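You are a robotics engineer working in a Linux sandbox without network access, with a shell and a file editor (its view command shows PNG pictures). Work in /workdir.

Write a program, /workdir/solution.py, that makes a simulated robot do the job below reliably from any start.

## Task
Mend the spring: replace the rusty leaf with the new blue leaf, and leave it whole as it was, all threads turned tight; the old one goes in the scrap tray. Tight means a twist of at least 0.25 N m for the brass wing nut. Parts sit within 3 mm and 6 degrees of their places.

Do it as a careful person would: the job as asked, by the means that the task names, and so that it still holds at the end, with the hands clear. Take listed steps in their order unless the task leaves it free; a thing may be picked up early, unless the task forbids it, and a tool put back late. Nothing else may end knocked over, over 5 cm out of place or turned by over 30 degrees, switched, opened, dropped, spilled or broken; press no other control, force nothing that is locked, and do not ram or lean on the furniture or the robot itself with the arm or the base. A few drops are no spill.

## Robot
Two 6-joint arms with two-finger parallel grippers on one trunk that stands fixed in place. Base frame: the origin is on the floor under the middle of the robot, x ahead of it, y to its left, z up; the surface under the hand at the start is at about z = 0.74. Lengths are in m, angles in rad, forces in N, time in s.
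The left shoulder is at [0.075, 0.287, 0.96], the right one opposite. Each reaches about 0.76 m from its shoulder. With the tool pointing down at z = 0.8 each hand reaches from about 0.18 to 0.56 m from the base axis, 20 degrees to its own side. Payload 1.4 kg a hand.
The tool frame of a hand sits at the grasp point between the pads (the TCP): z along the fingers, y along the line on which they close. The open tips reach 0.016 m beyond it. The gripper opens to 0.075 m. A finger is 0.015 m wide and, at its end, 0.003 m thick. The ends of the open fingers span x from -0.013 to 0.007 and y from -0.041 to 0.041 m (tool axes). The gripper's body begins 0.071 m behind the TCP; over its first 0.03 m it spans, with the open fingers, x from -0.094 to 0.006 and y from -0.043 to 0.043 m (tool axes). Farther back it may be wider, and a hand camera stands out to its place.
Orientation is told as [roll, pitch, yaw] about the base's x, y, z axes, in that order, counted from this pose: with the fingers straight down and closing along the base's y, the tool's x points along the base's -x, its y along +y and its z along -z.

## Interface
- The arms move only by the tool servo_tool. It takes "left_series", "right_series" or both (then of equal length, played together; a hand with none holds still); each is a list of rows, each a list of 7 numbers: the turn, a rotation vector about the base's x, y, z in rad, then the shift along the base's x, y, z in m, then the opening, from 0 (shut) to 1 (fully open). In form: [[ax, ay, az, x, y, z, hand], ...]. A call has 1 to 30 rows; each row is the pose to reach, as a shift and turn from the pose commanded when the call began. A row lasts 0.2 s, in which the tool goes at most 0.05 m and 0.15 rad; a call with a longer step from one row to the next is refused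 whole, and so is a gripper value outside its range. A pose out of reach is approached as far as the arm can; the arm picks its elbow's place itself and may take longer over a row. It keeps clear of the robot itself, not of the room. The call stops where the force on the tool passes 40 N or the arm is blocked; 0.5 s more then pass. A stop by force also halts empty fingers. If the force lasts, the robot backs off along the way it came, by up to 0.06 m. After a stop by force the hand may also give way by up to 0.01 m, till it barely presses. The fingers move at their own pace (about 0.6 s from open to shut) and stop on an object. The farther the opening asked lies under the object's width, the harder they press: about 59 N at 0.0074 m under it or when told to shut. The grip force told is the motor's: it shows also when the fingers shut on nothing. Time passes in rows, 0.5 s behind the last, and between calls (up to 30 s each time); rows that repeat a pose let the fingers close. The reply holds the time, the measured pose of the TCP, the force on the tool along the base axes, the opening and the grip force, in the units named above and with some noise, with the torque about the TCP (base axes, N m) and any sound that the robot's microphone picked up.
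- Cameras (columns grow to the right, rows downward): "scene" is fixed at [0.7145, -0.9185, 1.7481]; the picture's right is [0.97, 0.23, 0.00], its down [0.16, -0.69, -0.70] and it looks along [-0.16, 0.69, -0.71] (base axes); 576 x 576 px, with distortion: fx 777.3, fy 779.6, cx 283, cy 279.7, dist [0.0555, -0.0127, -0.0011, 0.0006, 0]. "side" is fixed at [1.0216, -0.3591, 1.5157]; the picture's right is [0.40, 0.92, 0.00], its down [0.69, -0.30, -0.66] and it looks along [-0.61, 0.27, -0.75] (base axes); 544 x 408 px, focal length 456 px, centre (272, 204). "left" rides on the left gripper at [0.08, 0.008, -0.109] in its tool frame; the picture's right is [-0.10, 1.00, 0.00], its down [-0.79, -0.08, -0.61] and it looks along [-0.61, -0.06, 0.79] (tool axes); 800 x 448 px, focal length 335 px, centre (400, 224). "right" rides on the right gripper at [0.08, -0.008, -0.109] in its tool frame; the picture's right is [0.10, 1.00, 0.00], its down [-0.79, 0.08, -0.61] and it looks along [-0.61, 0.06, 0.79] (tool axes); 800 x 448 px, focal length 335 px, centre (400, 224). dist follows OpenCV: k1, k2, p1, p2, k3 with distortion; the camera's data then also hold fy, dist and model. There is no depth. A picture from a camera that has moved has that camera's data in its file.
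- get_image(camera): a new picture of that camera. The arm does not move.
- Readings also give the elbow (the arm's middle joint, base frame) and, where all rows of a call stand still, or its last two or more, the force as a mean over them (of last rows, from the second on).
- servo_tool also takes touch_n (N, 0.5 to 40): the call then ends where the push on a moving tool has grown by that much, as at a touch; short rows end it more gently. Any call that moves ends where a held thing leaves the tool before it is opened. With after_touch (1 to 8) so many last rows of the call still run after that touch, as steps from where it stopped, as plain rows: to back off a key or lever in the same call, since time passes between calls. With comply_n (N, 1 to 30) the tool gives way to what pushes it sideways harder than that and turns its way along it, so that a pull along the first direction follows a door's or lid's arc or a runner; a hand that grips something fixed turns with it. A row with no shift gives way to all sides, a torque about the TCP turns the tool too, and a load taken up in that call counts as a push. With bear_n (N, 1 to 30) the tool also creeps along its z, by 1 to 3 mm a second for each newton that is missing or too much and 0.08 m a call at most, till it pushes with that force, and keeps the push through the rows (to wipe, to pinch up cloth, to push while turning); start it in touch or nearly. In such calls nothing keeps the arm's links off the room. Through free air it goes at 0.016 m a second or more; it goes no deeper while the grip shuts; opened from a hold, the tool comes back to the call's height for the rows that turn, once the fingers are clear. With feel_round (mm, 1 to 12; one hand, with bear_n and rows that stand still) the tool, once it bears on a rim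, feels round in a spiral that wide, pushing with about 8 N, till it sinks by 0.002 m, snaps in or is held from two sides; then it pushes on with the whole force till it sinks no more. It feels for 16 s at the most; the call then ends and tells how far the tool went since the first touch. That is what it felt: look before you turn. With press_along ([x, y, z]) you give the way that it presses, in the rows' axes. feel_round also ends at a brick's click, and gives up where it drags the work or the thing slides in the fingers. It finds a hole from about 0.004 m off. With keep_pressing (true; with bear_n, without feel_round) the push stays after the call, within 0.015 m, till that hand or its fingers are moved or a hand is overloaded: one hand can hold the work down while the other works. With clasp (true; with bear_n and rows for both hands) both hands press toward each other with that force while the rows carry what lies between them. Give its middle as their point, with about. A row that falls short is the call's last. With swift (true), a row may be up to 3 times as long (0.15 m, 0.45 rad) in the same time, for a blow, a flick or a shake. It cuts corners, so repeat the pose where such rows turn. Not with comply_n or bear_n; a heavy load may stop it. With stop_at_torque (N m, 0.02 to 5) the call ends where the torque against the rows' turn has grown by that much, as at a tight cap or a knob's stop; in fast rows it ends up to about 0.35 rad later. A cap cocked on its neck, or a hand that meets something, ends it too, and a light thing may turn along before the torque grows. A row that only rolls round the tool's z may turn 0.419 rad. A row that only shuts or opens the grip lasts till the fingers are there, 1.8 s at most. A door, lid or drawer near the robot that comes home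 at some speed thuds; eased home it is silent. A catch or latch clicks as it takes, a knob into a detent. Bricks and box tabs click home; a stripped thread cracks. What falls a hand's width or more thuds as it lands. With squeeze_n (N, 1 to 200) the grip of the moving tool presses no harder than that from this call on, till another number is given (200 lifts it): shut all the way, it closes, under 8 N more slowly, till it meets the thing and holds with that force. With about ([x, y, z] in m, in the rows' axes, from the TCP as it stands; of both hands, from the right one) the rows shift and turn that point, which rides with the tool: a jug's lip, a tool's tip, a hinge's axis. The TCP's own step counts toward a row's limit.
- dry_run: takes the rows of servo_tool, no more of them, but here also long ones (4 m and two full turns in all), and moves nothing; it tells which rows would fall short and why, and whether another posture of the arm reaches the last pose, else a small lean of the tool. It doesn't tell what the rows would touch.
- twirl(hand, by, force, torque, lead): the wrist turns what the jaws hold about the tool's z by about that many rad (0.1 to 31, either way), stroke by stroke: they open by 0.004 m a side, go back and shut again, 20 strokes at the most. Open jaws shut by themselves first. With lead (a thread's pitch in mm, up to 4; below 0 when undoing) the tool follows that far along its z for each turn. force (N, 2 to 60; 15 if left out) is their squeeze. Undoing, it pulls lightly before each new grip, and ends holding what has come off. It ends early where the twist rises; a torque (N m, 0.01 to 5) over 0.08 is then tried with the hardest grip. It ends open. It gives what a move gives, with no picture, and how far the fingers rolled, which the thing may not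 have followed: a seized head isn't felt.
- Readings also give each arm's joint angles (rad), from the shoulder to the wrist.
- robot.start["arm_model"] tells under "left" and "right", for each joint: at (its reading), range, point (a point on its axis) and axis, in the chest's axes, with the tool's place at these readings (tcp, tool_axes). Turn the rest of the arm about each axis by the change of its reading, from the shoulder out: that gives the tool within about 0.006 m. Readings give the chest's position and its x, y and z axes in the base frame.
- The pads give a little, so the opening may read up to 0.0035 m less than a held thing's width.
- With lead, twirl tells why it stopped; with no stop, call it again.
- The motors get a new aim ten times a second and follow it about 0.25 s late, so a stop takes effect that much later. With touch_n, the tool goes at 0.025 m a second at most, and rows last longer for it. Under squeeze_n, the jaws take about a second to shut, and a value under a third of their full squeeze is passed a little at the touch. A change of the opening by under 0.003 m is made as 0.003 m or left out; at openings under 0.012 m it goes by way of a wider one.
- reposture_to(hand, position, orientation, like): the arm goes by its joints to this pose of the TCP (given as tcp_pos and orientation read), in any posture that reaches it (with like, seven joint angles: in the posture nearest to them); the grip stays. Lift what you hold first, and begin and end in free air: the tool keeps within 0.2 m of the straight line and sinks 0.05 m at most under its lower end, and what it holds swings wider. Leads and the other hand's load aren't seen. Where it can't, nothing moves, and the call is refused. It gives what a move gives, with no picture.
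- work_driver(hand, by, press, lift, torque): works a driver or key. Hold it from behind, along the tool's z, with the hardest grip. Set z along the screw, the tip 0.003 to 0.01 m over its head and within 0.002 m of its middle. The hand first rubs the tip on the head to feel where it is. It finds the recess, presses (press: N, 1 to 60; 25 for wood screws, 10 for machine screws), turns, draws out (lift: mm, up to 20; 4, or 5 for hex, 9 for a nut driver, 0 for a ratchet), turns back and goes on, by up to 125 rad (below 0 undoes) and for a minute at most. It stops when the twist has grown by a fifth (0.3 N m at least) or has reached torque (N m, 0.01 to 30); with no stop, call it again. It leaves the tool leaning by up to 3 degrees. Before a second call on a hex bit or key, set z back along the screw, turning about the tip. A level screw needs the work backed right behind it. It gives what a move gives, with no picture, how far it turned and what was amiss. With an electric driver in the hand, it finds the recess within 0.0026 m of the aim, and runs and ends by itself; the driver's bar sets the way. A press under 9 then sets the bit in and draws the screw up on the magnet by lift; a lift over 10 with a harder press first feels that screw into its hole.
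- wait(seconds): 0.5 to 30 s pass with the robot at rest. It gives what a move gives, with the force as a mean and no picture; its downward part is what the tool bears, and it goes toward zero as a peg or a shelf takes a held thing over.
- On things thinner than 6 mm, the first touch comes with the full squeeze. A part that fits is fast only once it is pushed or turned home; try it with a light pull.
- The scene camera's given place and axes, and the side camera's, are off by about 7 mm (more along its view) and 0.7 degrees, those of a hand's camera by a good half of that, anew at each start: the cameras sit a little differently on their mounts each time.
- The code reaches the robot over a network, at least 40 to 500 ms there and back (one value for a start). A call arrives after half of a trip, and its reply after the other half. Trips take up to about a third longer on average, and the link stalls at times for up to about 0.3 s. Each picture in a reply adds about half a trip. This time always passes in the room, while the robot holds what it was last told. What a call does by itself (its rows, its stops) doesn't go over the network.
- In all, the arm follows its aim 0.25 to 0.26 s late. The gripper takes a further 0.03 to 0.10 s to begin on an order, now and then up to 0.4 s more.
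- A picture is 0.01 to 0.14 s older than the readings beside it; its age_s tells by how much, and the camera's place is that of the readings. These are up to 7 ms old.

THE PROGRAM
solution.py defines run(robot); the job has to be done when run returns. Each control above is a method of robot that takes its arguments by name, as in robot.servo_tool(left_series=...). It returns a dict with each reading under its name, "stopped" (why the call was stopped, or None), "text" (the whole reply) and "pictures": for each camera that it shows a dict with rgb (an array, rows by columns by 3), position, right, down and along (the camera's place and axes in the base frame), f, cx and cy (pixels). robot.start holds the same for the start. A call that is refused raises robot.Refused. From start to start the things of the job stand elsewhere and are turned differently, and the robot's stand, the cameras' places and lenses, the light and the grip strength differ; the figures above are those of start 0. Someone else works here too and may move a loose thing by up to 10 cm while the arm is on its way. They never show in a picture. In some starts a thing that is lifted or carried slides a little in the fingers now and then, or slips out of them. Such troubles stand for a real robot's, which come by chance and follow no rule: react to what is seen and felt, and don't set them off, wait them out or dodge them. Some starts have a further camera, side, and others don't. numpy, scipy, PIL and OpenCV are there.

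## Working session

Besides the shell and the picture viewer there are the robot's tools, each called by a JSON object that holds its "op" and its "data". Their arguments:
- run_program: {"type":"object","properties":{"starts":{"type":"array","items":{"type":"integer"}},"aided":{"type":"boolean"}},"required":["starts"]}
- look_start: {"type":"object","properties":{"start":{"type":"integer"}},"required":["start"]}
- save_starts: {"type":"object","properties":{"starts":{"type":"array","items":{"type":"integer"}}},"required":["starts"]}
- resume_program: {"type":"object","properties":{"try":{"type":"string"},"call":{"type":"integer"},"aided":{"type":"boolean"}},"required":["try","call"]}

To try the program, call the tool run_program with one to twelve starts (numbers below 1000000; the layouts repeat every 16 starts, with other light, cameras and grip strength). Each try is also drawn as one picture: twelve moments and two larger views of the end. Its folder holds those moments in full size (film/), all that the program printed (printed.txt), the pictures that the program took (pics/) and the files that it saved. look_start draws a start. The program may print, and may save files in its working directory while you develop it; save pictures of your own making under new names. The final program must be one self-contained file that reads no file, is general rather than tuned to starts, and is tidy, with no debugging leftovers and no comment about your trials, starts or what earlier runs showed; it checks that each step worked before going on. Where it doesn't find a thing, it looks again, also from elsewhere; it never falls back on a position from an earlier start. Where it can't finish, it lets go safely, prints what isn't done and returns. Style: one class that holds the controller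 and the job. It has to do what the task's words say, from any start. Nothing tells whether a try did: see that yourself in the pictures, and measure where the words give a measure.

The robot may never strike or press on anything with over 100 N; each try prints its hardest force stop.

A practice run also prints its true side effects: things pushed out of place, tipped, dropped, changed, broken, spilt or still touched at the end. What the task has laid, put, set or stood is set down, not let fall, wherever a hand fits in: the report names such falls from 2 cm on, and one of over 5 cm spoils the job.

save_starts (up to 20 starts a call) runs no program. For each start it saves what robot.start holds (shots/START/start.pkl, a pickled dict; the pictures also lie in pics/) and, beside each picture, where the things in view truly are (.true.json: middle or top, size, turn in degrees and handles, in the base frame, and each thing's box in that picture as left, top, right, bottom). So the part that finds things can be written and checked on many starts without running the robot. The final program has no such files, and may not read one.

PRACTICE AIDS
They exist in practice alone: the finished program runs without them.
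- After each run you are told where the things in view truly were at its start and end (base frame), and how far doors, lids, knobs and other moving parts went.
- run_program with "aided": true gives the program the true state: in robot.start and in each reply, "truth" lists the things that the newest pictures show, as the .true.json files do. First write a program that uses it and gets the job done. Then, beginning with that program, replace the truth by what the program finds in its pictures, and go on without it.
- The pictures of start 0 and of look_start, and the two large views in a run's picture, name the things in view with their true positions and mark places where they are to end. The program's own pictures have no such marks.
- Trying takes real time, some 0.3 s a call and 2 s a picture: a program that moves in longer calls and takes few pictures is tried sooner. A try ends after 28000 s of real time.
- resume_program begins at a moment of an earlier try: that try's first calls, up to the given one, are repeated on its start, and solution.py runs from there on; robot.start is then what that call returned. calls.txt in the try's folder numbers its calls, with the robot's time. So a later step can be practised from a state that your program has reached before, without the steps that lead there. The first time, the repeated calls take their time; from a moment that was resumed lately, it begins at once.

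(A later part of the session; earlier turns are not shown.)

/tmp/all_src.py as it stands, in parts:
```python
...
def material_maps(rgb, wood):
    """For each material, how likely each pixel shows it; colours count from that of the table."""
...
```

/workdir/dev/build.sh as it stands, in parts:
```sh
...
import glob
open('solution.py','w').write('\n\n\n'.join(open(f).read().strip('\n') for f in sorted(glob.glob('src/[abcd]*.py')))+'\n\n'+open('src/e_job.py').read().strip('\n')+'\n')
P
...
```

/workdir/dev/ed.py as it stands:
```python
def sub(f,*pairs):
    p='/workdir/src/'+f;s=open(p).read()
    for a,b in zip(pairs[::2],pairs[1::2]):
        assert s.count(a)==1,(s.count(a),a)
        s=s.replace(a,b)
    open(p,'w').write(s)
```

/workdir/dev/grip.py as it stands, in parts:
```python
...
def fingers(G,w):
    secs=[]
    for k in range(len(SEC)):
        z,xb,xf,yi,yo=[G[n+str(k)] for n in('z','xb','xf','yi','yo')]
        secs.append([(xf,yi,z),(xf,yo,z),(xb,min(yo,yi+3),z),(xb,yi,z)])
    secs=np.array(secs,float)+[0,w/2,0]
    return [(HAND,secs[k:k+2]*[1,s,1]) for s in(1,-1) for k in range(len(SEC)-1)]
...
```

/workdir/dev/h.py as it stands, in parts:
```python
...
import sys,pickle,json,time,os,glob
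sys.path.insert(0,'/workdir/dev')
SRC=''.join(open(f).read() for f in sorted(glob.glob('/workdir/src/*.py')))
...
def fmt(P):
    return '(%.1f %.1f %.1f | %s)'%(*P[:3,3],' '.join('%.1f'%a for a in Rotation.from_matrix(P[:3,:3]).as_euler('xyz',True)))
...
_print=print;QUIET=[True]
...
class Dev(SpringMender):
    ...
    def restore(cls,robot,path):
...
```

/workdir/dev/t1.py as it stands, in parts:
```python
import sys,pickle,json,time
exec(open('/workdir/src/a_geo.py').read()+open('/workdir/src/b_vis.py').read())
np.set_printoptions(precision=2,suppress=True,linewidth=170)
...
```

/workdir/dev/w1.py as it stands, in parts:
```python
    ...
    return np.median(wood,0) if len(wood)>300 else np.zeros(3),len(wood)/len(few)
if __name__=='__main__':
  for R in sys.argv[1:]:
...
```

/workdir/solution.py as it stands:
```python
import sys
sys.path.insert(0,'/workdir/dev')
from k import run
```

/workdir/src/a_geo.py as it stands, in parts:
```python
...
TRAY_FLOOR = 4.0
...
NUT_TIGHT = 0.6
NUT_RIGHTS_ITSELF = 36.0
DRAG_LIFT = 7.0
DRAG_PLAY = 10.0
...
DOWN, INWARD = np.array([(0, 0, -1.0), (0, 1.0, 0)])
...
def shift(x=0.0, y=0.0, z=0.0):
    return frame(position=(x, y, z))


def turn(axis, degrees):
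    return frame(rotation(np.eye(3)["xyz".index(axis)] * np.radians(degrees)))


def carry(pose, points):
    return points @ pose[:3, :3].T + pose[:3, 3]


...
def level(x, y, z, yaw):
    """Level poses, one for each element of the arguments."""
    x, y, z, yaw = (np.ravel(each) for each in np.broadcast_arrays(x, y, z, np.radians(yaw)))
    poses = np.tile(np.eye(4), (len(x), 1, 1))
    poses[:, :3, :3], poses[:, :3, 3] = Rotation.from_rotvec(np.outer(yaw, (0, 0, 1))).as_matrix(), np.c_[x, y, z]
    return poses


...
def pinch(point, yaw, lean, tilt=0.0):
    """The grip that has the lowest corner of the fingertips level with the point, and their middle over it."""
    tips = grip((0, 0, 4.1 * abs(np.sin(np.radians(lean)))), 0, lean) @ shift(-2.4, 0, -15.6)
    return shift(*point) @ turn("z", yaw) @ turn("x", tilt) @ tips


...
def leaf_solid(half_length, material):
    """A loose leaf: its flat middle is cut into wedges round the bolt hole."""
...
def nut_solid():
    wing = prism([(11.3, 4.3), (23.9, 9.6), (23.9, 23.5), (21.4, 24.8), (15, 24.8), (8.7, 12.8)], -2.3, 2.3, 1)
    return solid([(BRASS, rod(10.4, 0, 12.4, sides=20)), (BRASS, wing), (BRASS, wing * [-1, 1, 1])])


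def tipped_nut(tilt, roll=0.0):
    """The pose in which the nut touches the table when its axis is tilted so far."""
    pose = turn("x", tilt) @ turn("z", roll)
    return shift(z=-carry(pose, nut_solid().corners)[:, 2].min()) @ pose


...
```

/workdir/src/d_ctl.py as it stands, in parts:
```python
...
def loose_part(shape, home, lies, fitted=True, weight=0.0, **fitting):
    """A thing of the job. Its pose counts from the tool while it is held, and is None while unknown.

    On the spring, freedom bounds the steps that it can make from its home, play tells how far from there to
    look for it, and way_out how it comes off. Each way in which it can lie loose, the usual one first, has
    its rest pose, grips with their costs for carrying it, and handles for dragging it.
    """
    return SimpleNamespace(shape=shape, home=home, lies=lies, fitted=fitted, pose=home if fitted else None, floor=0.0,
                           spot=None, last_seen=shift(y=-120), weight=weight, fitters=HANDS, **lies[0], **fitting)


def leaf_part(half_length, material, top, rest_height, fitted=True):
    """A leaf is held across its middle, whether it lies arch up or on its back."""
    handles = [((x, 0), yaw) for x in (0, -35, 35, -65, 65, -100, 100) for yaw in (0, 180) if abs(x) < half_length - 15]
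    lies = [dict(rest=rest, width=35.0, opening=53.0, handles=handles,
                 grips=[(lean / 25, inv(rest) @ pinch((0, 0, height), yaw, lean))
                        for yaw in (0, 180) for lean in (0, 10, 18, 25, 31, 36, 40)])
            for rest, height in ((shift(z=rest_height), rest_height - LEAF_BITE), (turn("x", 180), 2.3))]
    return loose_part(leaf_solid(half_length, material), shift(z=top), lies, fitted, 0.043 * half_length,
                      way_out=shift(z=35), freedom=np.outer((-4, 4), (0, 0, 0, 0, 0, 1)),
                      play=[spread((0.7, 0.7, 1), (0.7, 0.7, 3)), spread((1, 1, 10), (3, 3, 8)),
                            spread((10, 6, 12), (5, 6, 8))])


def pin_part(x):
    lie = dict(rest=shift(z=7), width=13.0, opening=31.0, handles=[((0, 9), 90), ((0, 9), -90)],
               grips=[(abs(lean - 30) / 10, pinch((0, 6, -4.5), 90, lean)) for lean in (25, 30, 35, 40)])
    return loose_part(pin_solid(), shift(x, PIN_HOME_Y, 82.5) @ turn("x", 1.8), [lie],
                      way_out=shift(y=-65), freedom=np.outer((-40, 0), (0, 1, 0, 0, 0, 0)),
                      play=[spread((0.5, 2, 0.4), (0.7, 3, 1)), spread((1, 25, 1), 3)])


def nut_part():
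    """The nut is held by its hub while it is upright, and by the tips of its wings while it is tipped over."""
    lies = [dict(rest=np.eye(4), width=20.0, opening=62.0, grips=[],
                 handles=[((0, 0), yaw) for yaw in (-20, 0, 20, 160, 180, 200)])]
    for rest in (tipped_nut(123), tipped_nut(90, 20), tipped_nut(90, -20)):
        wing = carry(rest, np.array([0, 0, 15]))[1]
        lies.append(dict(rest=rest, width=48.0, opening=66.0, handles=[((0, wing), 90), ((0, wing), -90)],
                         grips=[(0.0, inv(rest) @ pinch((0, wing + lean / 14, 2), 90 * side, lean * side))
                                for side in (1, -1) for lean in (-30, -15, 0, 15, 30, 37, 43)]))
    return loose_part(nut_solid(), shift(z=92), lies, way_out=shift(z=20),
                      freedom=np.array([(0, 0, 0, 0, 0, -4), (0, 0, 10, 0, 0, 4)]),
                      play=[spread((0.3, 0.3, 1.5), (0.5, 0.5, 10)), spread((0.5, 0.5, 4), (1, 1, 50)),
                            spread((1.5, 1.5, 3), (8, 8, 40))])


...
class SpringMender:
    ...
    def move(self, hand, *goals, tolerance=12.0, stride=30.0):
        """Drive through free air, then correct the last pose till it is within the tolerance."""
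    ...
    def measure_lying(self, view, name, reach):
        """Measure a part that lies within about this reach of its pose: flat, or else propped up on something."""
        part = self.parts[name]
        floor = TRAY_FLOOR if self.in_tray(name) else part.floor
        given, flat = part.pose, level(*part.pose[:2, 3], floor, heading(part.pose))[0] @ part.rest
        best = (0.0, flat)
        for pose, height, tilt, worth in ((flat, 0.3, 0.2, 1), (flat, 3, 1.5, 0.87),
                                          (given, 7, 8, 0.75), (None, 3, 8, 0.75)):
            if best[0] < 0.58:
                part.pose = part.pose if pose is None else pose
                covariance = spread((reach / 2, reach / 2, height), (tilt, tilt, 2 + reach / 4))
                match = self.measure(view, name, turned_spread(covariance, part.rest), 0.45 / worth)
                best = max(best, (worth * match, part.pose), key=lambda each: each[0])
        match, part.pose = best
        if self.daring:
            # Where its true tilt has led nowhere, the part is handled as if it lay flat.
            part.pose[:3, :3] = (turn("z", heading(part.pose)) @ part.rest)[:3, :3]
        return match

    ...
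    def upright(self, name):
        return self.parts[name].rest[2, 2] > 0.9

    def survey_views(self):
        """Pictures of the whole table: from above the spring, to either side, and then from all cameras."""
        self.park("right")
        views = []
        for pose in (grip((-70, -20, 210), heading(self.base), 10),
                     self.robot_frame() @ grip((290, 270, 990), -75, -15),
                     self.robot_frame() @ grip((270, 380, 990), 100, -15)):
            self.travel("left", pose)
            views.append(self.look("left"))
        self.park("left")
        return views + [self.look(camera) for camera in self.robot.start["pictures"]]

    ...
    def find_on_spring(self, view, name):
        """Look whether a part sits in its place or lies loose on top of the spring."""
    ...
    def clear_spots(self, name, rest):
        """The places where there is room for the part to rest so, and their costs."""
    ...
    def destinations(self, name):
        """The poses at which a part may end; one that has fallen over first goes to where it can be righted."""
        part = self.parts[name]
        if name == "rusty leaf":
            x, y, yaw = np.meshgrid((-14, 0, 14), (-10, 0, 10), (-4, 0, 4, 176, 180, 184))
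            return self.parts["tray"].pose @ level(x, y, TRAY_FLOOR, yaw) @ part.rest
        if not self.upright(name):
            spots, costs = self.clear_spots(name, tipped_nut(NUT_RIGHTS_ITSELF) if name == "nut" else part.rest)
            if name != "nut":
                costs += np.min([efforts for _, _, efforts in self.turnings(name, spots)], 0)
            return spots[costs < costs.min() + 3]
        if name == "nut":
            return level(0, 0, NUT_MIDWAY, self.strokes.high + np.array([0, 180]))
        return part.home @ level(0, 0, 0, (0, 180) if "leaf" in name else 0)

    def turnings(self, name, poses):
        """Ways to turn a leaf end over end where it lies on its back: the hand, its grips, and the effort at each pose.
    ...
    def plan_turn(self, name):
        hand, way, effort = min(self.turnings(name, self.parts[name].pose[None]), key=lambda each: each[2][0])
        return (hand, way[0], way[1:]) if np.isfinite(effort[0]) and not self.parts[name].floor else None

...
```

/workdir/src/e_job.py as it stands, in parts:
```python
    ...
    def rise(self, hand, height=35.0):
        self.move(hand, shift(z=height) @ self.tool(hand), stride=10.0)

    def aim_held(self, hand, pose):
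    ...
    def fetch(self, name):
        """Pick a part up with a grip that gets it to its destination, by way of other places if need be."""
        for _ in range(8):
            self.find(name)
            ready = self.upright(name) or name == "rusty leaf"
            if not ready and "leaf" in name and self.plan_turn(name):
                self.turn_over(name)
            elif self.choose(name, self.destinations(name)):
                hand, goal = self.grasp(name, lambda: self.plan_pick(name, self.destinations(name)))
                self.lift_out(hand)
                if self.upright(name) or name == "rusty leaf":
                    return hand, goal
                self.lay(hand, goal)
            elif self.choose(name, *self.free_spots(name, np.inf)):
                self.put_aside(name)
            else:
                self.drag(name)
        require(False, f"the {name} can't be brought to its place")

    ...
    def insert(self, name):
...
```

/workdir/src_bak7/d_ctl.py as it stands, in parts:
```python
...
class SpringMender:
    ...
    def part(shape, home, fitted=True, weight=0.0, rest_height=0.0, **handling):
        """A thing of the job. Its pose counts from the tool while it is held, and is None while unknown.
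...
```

View /workdir/view/a.png

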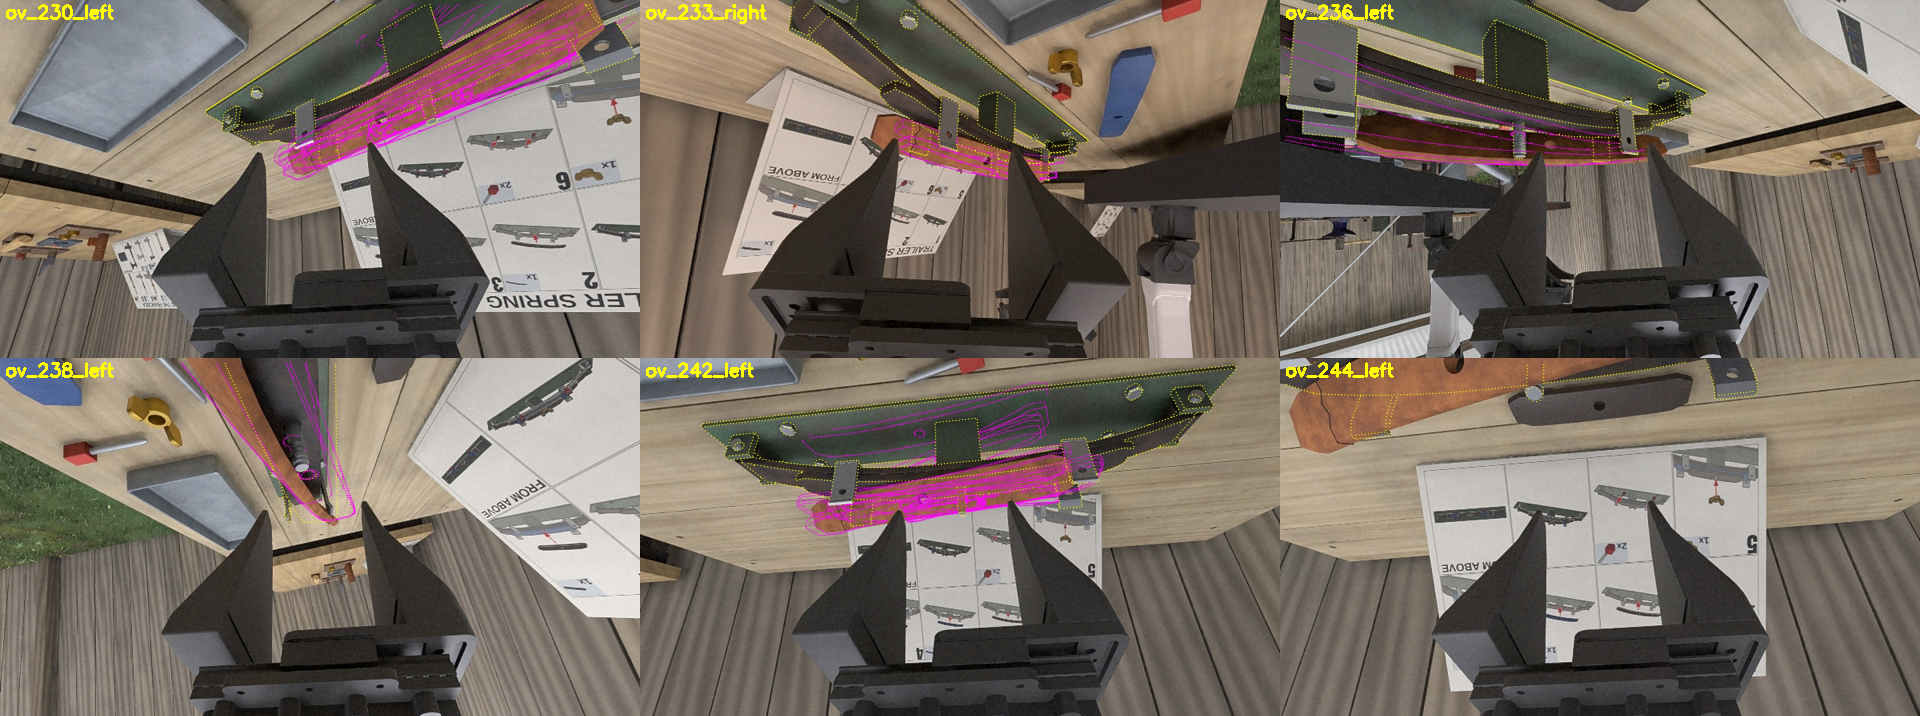

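```bash
cd /workdir && python3 - <<'P'
import sys; sys.path.insert(0,'dev')
from ed import sub
sub('a_geo.py','''def tipped_nut(tilt, roll=0.0):
    """The pose in which the nut touches the table when its axis is tilted so far."""
    pose = turn("x", tilt) @ turn("z", roll)
    return shift(z=-carry(pose, nut_solid().corners)[:, 2].min()) @ pose
''','''def tipped(shape, tilt, roll=0.0):
    """The pose in which a body touches the table when it is tilted so far."""
    pose = turn("x", tilt) @ turn("z", roll)
    return shift(z=-carry(pose, shape.corners)[:, 2].min()) @ pose
''','''NUT_RIGHTS_ITSELF = 36.0
''','')
sub('d_ctl.py','''    its rest pose, grips with their costs for carrying it, and handles for dragging it.
''','''    its rest pose, grips with their costs for carrying it, handles for dragging it, and maybe a slant from
    which it falls upright.
''','''    """A leaf is held across its middle, whether it lies arch up or on its back."""
''','''    """A leaf is held across its middle if it lies arch up or on its back, and by its faces if it is on its edge."""
    shape = leaf_solid(half_length, material)
''','''    lies = [dict(rest=rest, width=35.0, opening=53.0, handles=handles,
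''','''    lies = [dict(rest=rest, width=35.0, opening=53.0, handles=handles, slant=None,
''','''    return loose_part(leaf_solid(half_length, material), shift(z=top), lies, fitted, 0.043 * half_length,
''','''    for side in (1, -1):
        rest = tipped(shape, 90 * side)
        lies.append(dict(rest=rest, width=8.0, opening=30.0, handles=[], slant=tipped(shape, 47 * side),
                         grips=[(abs(x) / 8 + abs(lean) / 25, inv(rest) @ pinch((x, 4 * side, 24), yaw, lean))
                                for x, yaw, lean in product((0, -9, 9, -18, 18), (0, 180), (0, 18, 35))]))
    return loose_part(shape, shift(z=top), lies, fitted, 0.043 * half_length,
''','''    lie = dict(rest=shift(z=7), width=13.0, opening=31.0, handles=[((0, 9), 90), ((0, 9), -90)],
''','''    lie = dict(rest=shift(z=7), width=13.0, opening=31.0, handles=[((0, 9), 90), ((0, 9), -90)], slant=None,
''','''    lies = [dict(rest=np.eye(4), width=20.0, opening=62.0, grips=[],
''','''    shape = nut_solid()
    lies = [dict(rest=np.eye(4), width=20.0, opening=62.0, grips=[], slant=None,
''','''    for rest in (tipped_nut(123), tipped_nut(90, 20), tipped_nut(90, -20)):
''','''    for rest in (tipped(shape, 123), tipped(shape, 90, 20), tipped(shape, 90, -20)):
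''','''        lies.append(dict(rest=rest, width=48.0, opening=66.0, handles=[((0, wing), 90), ((0, wing), -90)],
''','''        lies.append(dict(rest=rest, width=48.0, opening=66.0, slant=tipped(shape, 36),
                         handles=[((0, wing), 90), ((0, wing), -90)],
''','''    return loose_part(nut_solid(), shift(z=92)''','''    return loose_part(shape, shift(z=92)''',
'''                best = max(best, (worth * match, part.pose), key=lambda each: each[0])
        match, part.pose = best
''','''                if carry(part.pose, part.shape.corners)[:, 2].min() > -9:
                    best = max(best, (worth * match, part.pose), key=lambda each: each[0])
        match, part.pose = best
        vars(part).update(max(part.lies, key=lambda lie: lie["rest"][2, :3] @ part.pose[2, :3]))
''','''        if name == "rusty leaf":
            x, y, yaw = np.meshgrid((-14, 0, 14), (-10, 0, 10), (-4, 0, 4, 176, 180, 184))
            return self.parts["tray"].pose @ level(x, y, TRAY_FLOOR, yaw) @ part.rest
        if not self.upright(name):
            spots, costs = self.clear_spots(name, tipped_nut(NUT_RIGHTS_ITSELF) if name == "nut" else part.rest)
            if name != "nut":
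                costs += np.min([efforts for _, _, efforts in self.turnings(name, spots)], 0)
            return spots[costs < costs.min() + 3]
''','''        if not self.ready(name):
            spots, costs = self.clear_spots(name, part.rest if part.slant is None else part.slant)
            if part.slant is None:
                costs += np.min([efforts for _, _, efforts in self.turnings(name, spots)], 0)
            return spots[costs < costs.min() + 3]
        if name == "rusty leaf":
            x, y, yaw = np.meshgrid((-14, 0, 14), (-10, 0, 10), (-4, 0, 4, 176, 180, 184))
            return self.parts["tray"].pose @ level(x, y, TRAY_FLOOR, yaw) @ part.rest
''','''    def survey_views(self):''','''    def ready(self, name):
        """Whether a part can go to its place the way it lies; the rusty leaf may be scrapped on its back."""
        return self.upright(name) or (name == "rusty leaf" and self.parts[name].slant is None)

    def survey_views(self):''')
sub('e_job.py','''            ready = self.upright(name) or name == "rusty leaf"
            if not ready and "leaf" in name and self.plan_turn(name):
''','''            if not self.ready(name) and self.parts[name].slant is None and self.plan_turn(name):
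''','''                if self.upright(name) or name == "rusty leaf":
''','''                if self.ready(name):
''','''        self.move(hand, shift(z=height) @ self.tool(hand), stride=10.0)
''','''        """Move up along the faces of the fingers."""
        tool = self.tool(hand)
        self.move(hand, shift(*height * (-DOWN - tool[2, 1] * tool[:3, 1])) @ tool, stride=10.0)
''')
P
grep -n "tipped_nut" -r src dev | cut -c1-100; cat > /tmp/ed1.py <<'P'
import sys; sys.path.insert(0,'/workdir/dev')
from h import *
from h import _print
import h
os.chdir('/tmp')
def load(run,cp,tag,name):
    s=Dev.restore(type('R',(),{'start':None})(),'/workdir/runs/%s/%s'%(run,cp))
    d=pickle.load(open('/workdir/runs/%s/m_%s_%s.pkl'%(run,tag,name.replace(' ','')),'rb'))[0]
    v=SimpleNamespace(**d);v.maps=material_maps(v.rgb,v.wood);v.shade=np.sqrt(v.rgb.astype(np.float32)+4)*16
    s.arms[v.camera].width=59.8
    return s,v
if __name__=='__main__':
  for run,cp,tag in [('061_start1015','cp_r228.pkl','230_left'),('061_start1015','cp_r228.pkl','236_left'),('061_start1015','cp_r240.pkl','242_left'),('061_start1013','cp_r250.pkl','252_left'),('061_start1013','cp_r250.pkl','254_left'),('061_start1013','cp_r250.pkl','258_left'),('061_start1013','cp_r250.pkl','271_left')]:
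    try: s,v=load(run,cp,tag,'rusty leaf')
    except Exception as e: _print(run,tag,e);continue
    open('log.txt','w');t=time.time()
    r=s.find_on_spring(v,'rusty leaf');p=s.parts['rusty leaf']
    _print(run,tag,r,p.fitted,p.floor,p.width,None if p.pose is None else fmt(p.pose),'%.0fs'%(time.time()-t))
    for l in open('log.txt'):
        if 'meas' in l and ' 0.00 ' not in l: _print(l[:90].rstrip())
P
python3 /tmp/ed1.py
```

```text
dev/tip.py:12:        spots,costs=s.clear_spots('nut',shift(z=rng.uniform(0,5))@tipped_nut(78))
061_start1015 230_left False False 0.0 35.0 None 7s
061_start1015 236_left True True 0.0 35.0 (0.8 0.4 111.2 | 8.5 1.5 3.5) 1s
    meas rusty leaf 0.35 (0.8 0.4 111.2 | 8.5 1.5 3.5)
061_start1015 242_left False False 0.0 35.0 None 6s
061_start1013 252_left True False 76.0 8.0 (-13.6 -8.0 93.5 | -89.9 0.4 -2.6) 7s
    meas rusty leaf 0.35 (-13.7 -8.0 93.4 | 89.9 -0.4 177.3)
    meas rusty leaf 0.37 (-13.6 -7.2 92.9 | 90.0 -1.6 179.3)
    meas rusty leaf 0.36 (-13.6 -8.0 93.5 | -89.9 0.4 -2.6)
    meas rusty leaf 0.38 (-13.6 -7.3 93.0 | -90.1 1.7 -0.6)
061_start1013 254_left True False 76.0 8.0 (-7.2 -15.6 93.1 | 90.0 0.0 -2.4) 5s
    meas rusty leaf 0.65 (-7.2 -15.6 93.1 | 90.0 0.0 -2.4)
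    meas rusty leaf 0.63 (-7.6 -15.4 93.2 | -89.9 0.0 177.7)
061_start1013 258_left True False 76.0 8.0 (-13.9 -15.6 93.3 | -90.1 0.3 177.1) 4s
    meas rusty leaf 0.61 (-13.9 17.7 2.9 | 163.8 0.1 -5.3)
    meas rusty leaf 0.76 (-13.9 -15.6 93.3 | 90.1 -0.3 -2.9)
    meas rusty leaf 0.77 (-13.9 -15.6 93.3 | -90.1 0.3 177.1)
061_start1013 271_left True False 76.0 8.0 (-14.0 -15.2 93.0 | 89.9 -0.1 -3.0) 5s
    meas rusty leaf 0.88 (-14.0 -15.2 93.0 | 89.9 -0.1 -3.0)
    meas rusty leaf 0.86 (-14.0 -15.2 93.0 | -89.9 0.1 177.0)grep: dev/__pycache__/tip.cpython-313.pyc: binary file matches
```

```bash
cd /workdir; ls; cat dev/drop.txt; cat dev/build.sh; wc -l src/*; diff -r src src_bak11 | head -300
```

```text
dev
pics
runs
shots
sol_v1.py
solution.py
src
src_bak10
src_bak11
src_bak7
src_bak8
src_bak9
src_old
start0
view
0.2 3 leaf nut
cd /workdir; python3 - <<'P'
import glob
open('solution.py','w').write('\n\n\n'.join(open(f).read().strip('\n') for f in sorted(glob.glob('src/[abcd]*.py')))+'\n\n'+open('src/e_job.py').read().strip('\n')+'\n')
P
python3 -c "import solution" && wc -l solution.py; awk 'length>120{print FILENAME": "FNR": "length}' solution.py
   269 src/a_geo.py
   286 src/b_vis.py
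   168 src/c_kin.py
   705 src/d_ctl.py
   510 src/e_job.py
  1938 total
diff -r src/a_geo.py src_bak11/a_geo.py
45a46
> NUT_RIGHTS_ITSELF = 36.0
225,226c226,227
< def tipped(shape, tilt, roll=0.0):
<     """The pose in which a body touches the table when it is tilted so far."""
---
> def tipped_nut(tilt, roll=0.0):
>     """The pose in which the nut touches the table when its axis is tilted so far."""
228c229
<     return shift(z=-carry(pose, shape.corners)[:, 2].min()) @ pose
---
>     return shift(z=-carry(pose, nut_solid().corners)[:, 2].min()) @ pose
232,234c233,234
<     walls = [(PLAIN, wall * [side, side, 1])
<              for wall in (box(152, 155, -50, 50, 0, 25), box(-155, 155, 47, 50, 0, 25)) for side in (1, -1)]
<     return solid([(STEEL, box(-152, 152, -47, 47, 0, TRAY_FLOOR)), *walls])
---
>     walls = [box(152, 155, -50, 50, 0, 25), box(-155, 155, 47, 50, 0, 25)]
>     return solid([(STEEL, box(-152, 152, -47, 47, 0, 4))] + [(PLAIN, wall * [k, k, 1]) for wall in walls for k in (1, -1)])
diff -r src/c_kin.py src_bak11/c_kin.py
75c75
<     """How near each tool pose (base frame) is to the arm's limits; infinite within a margin that daring uses up."""
---
>     """How near each tool pose in the base frame is to the arm's limits; infinite within a margin that daring uses up."""
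diff -r src/d_ctl.py src_bak11/d_ctl.py
11,12c11
<     its rest pose, grips with their costs for carrying it, handles for dragging it, and maybe a slant from
<     which it falls upright.
---
>     its rest pose, grips with their costs for carrying it, and handles for dragging it.
19,20c18
<     """A leaf is held across its middle if it lies arch up or on its back, and by its faces if it is on its edge."""
<     shape = leaf_solid(half_length, material)
---
>     """A leaf is held across its middle, whether it lies arch up or on its back."""
22c20
<     lies = [dict(rest=rest, width=35.0, opening=53.0, handles=handles, slant=None,
---
>     lies = [dict(rest=rest, width=35.0, opening=53.0, handles=handles,
26,31c24
<     for side in (1, -1):
<         rest = tipped(shape, 90 * side)
<         lies.append(dict(rest=rest, width=8.0, opening=30.0, handles=[], slant=tipped(shape, 47 * side),
<                          grips=[(abs(x) / 8 + abs(lean) / 25, inv(rest) @ pinch((x, 4 * side, 24), yaw, lean))
<                                 for x, yaw, lean in product((0, -9, 9, -18, 18), (0, 180), (0, 18, 35))]))
<     return loose_part(shape, shift(z=top), lies, fitted, 0.043 * half_length,
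---
>     return loose_part(leaf_solid(half_length, material), shift(z=top), lies, fitted, 0.043 * half_length,
38c31
<     lie = dict(rest=shift(z=7), width=13.0, opening=31.0, handles=[((0, 9), 90), ((0, 9), -90)], slant=None,
---
>     lie = dict(rest=shift(z=7), width=13.0, opening=31.0, handles=[((0, 9), 90), ((0, 9), -90)],
47,48c40
<     shape = nut_solid()
<     lies = [dict(rest=np.eye(4), width=20.0, opening=62.0, grips=[], slant=None,
---
>     lies = [dict(rest=np.eye(4), width=20.0, opening=62.0, grips=[],
50c42
<     for rest in (tipped(shape, 123), tipped(shape, 90, 20), tipped(shape, 90, -20)):
---
>     for rest in (tipped_nut(123), tipped_nut(90, 20), tipped_nut(90, -20)):
52,53c44
<         lies.append(dict(rest=rest, width=48.0, opening=66.0, slant=tipped(shape, 36),
<                          handles=[((0, wing), 90), ((0, wing), -90)],
---
>         lies.append(dict(rest=rest, width=48.0, opening=66.0, handles=[((0, wing), 90), ((0, wing), -90)],
56c47
<     return loose_part(shape, shift(z=92), lies, way_out=shift(z=20),
---
>     return loose_part(nut_solid(), shift(z=92), lies, way_out=shift(z=20),
221,223c212
<         if misses[-1] > 15:
<             arm.setbacks.append(goals[-1])
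<             raise RuntimeError(f"something is in the {hand} hand's way")
---
>         require(misses[-1] < 15, f"something is in the {hand} hand's way")
244c233
<             route[:, :2, 3] += np.outer(bulge * (2 - np.abs(4 * share - 2)).clip(0, 1), (np.cos(angle), np.sin(angle)))
---
>             route[:, :2, 3] += np.outer(np.minimum(2 - np.abs(4 * share - 2), 1), (np.cos(angle), np.sin(angle))) * bulge
370,371c359
<         for pose, height, tilt, worth in ((flat, 0.3, 0.2, 1), (flat, 3, 1.5, 0.87),
<                                           (given, 7, 8, 0.75), (None, 3, 8, 0.75)):
---
>         for pose, height, tilt, worth in ((flat, 0.3, 0.2, 1), (flat, 3, 1.5, 0.87), (given, 7, 8, 0.75), (None, 3, 8, 0.75)):
376,377c364
<                 if carry(part.pose, part.shape.corners)[:, 2].min() > -9:
<                     best = max(best, (worth * match, part.pose), key=lambda each: each[0])
---
>                 best = max(best, (worth * match, part.pose), key=lambda each: each[0])
379d365
<         vars(part).update(max(part.lies, key=lambda lie: lie["rest"][2, :3] @ part.pose[2, :3]))
445,448d430
<     def ready(self, name):
<         """Whether a part can go to its place the way it lies; the rusty leaf may be scrapped on its back."""
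<         return self.upright(name) or (name == "rusty leaf" and self.parts[name].slant is None)
< 
470c452
<         self.attempt(partial(self.travel, HANDS[which], tools[best]))
---
>         self.travel(HANDS[which], tools[best])
501,502c483
<                     self.survey_views,
<                     *(partial(self.overlook, x, y, -y) for y in (-90, 90) for x in (-330, -110, 110, 330))]
---
>                     self.survey_views, *(partial(self.overlook, x, y, -y) for y in (-90, 90) for x in (-330, -110, 110, 330))]
618,622d598
<         if not self.ready(name):
<             spots, costs = self.clear_spots(name, part.rest if part.slant is None else part.slant)
<             if part.slant is None:
<                 costs += np.min([efforts for _, _, efforts in self.turnings(name, spots)], 0)
<             return spots[costs < costs.min() + 3]
625a602,606
>         if not self.upright(name):
>             spots, costs = self.clear_spots(name, tipped_nut(NUT_RIGHTS_ITSELF) if name == "nut" else part.rest)
>             if name != "nut":
>                 costs += np.min([efforts for _, _, efforts in self.turnings(name, spots)], 0)
>             return spots[costs < costs.min() + 3]
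641,646c622,624
<             leans = (15, 25, 70, 70, 30) if end > 0 else (30, 70, 25, 25, 15)
<             leans = np.interp(range(len(places)), (0, 1, 2, 4, 9), leans)
<             way = [pinch(place * (end, 1, 1), 0, lean) for place, lean in zip(places, leans)]
<             way = inv(part.rest) @ turn("z", yaw) @ way
<             efforts = [self.effort(field, hand, poses @ way[k], part.opening) for k in (0, 1, 2, 6, -1)]
<             yield hand, way, np.max(efforts, 0)
---
>             leans = np.interp(range(len(places)), (0, 1, 2, 4, 9), (15, 25, 70, 70, 30) if end > 0 else (30, 70, 25, 25, 15))
>             way = inv(part.rest) @ turn("z", yaw) @ [pinch(place * (end, 1, 1), 0, lean) for place, lean in zip(places, leans)]
>             yield hand, way, np.max([self.effort(field, hand, poses @ way[k], part.opening) for k in (0, 1, 2, 6, -1)], 0)
diff -r src/e_job.py src_bak11/e_job.py
23c23
<         """Take hold of a part. plan() gives the hand, the grip and its purpose, anew whenever the part has moved."""
---
>         """Take hold of a part. plan() gives the hand, the grip and its purpose, and is asked again if the part moved."""
65,67c65
<         """Move up along the faces of the fingers."""
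<         tool = self.tool(hand)
<         self.move(hand, shift(*height * (-DOWN - tool[2, 1] * tool[:3, 1])) @ tool, stride=10.0)
---
>         self.move(hand, shift(z=height) @ self.tool(hand), stride=10.0)
132c130
<             if abs(off @ along) < 1.2 * depth:
---
>             if abs(off @ along) < depth:
216c214,215
<             if not self.ready(name) and self.parts[name].slant is None and self.plan_turn(name):
---
>             ready = self.upright(name) or name == "rusty leaf"
>             if not ready and "leaf" in name and self.plan_turn(name):
221c220
<                 if self.ready(name):
---
>                 if self.upright(name) or name == "rusty leaf":
250,258d248
<     def pull_nut(self, hand):
<         """Pull lightly at the nut. Tells whether it came off the bolt."""
<         nut, start = self.parts["nut"], self.tool(hand)
<         self.press(hand, shift(z=25) @ start)
<         nut.fitted = self.tool(hand)[2, 3] < start[2, 3] + 12
<         if nut.fitted:
<             self.press(hand, start)
<         return not nut.fitted
< 
267,273c257,261
<             stroke = self.sweep(yaw, self.strokes.high, height + 1)
<             if height < 97:
<                 self.press(hand, *stroke, stride=30.0)
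<             else:
<                 self.drive(hand, *stroke, stop_at_torque=0.35)
<                 require(self.holding(hand), "the nut has slipped out")
<                 if self.pull_nut(hand):
---
>             self.press(hand, *self.sweep(yaw, self.strokes.high, height + 1), stride=30.0)
>             if height > 97:
>                 self.press(hand, self.on_nut(self.strokes.high, height + 25))
>                 if self.place_of("nut")[2, 3] > height + 12:
>                     nut.fitted = False
276a265
>                 self.press(hand, self.on_nut(self.strokes.high, height))
357d345
<         """Lay a part aside that is on the spring, or that has fallen into the tray."""
359c347
<         if self.parts[name].fitted or self.parts[name].floor or self.in_tray(name):
---
>         if self.parts[name].fitted or self.parts[name].floor:
```

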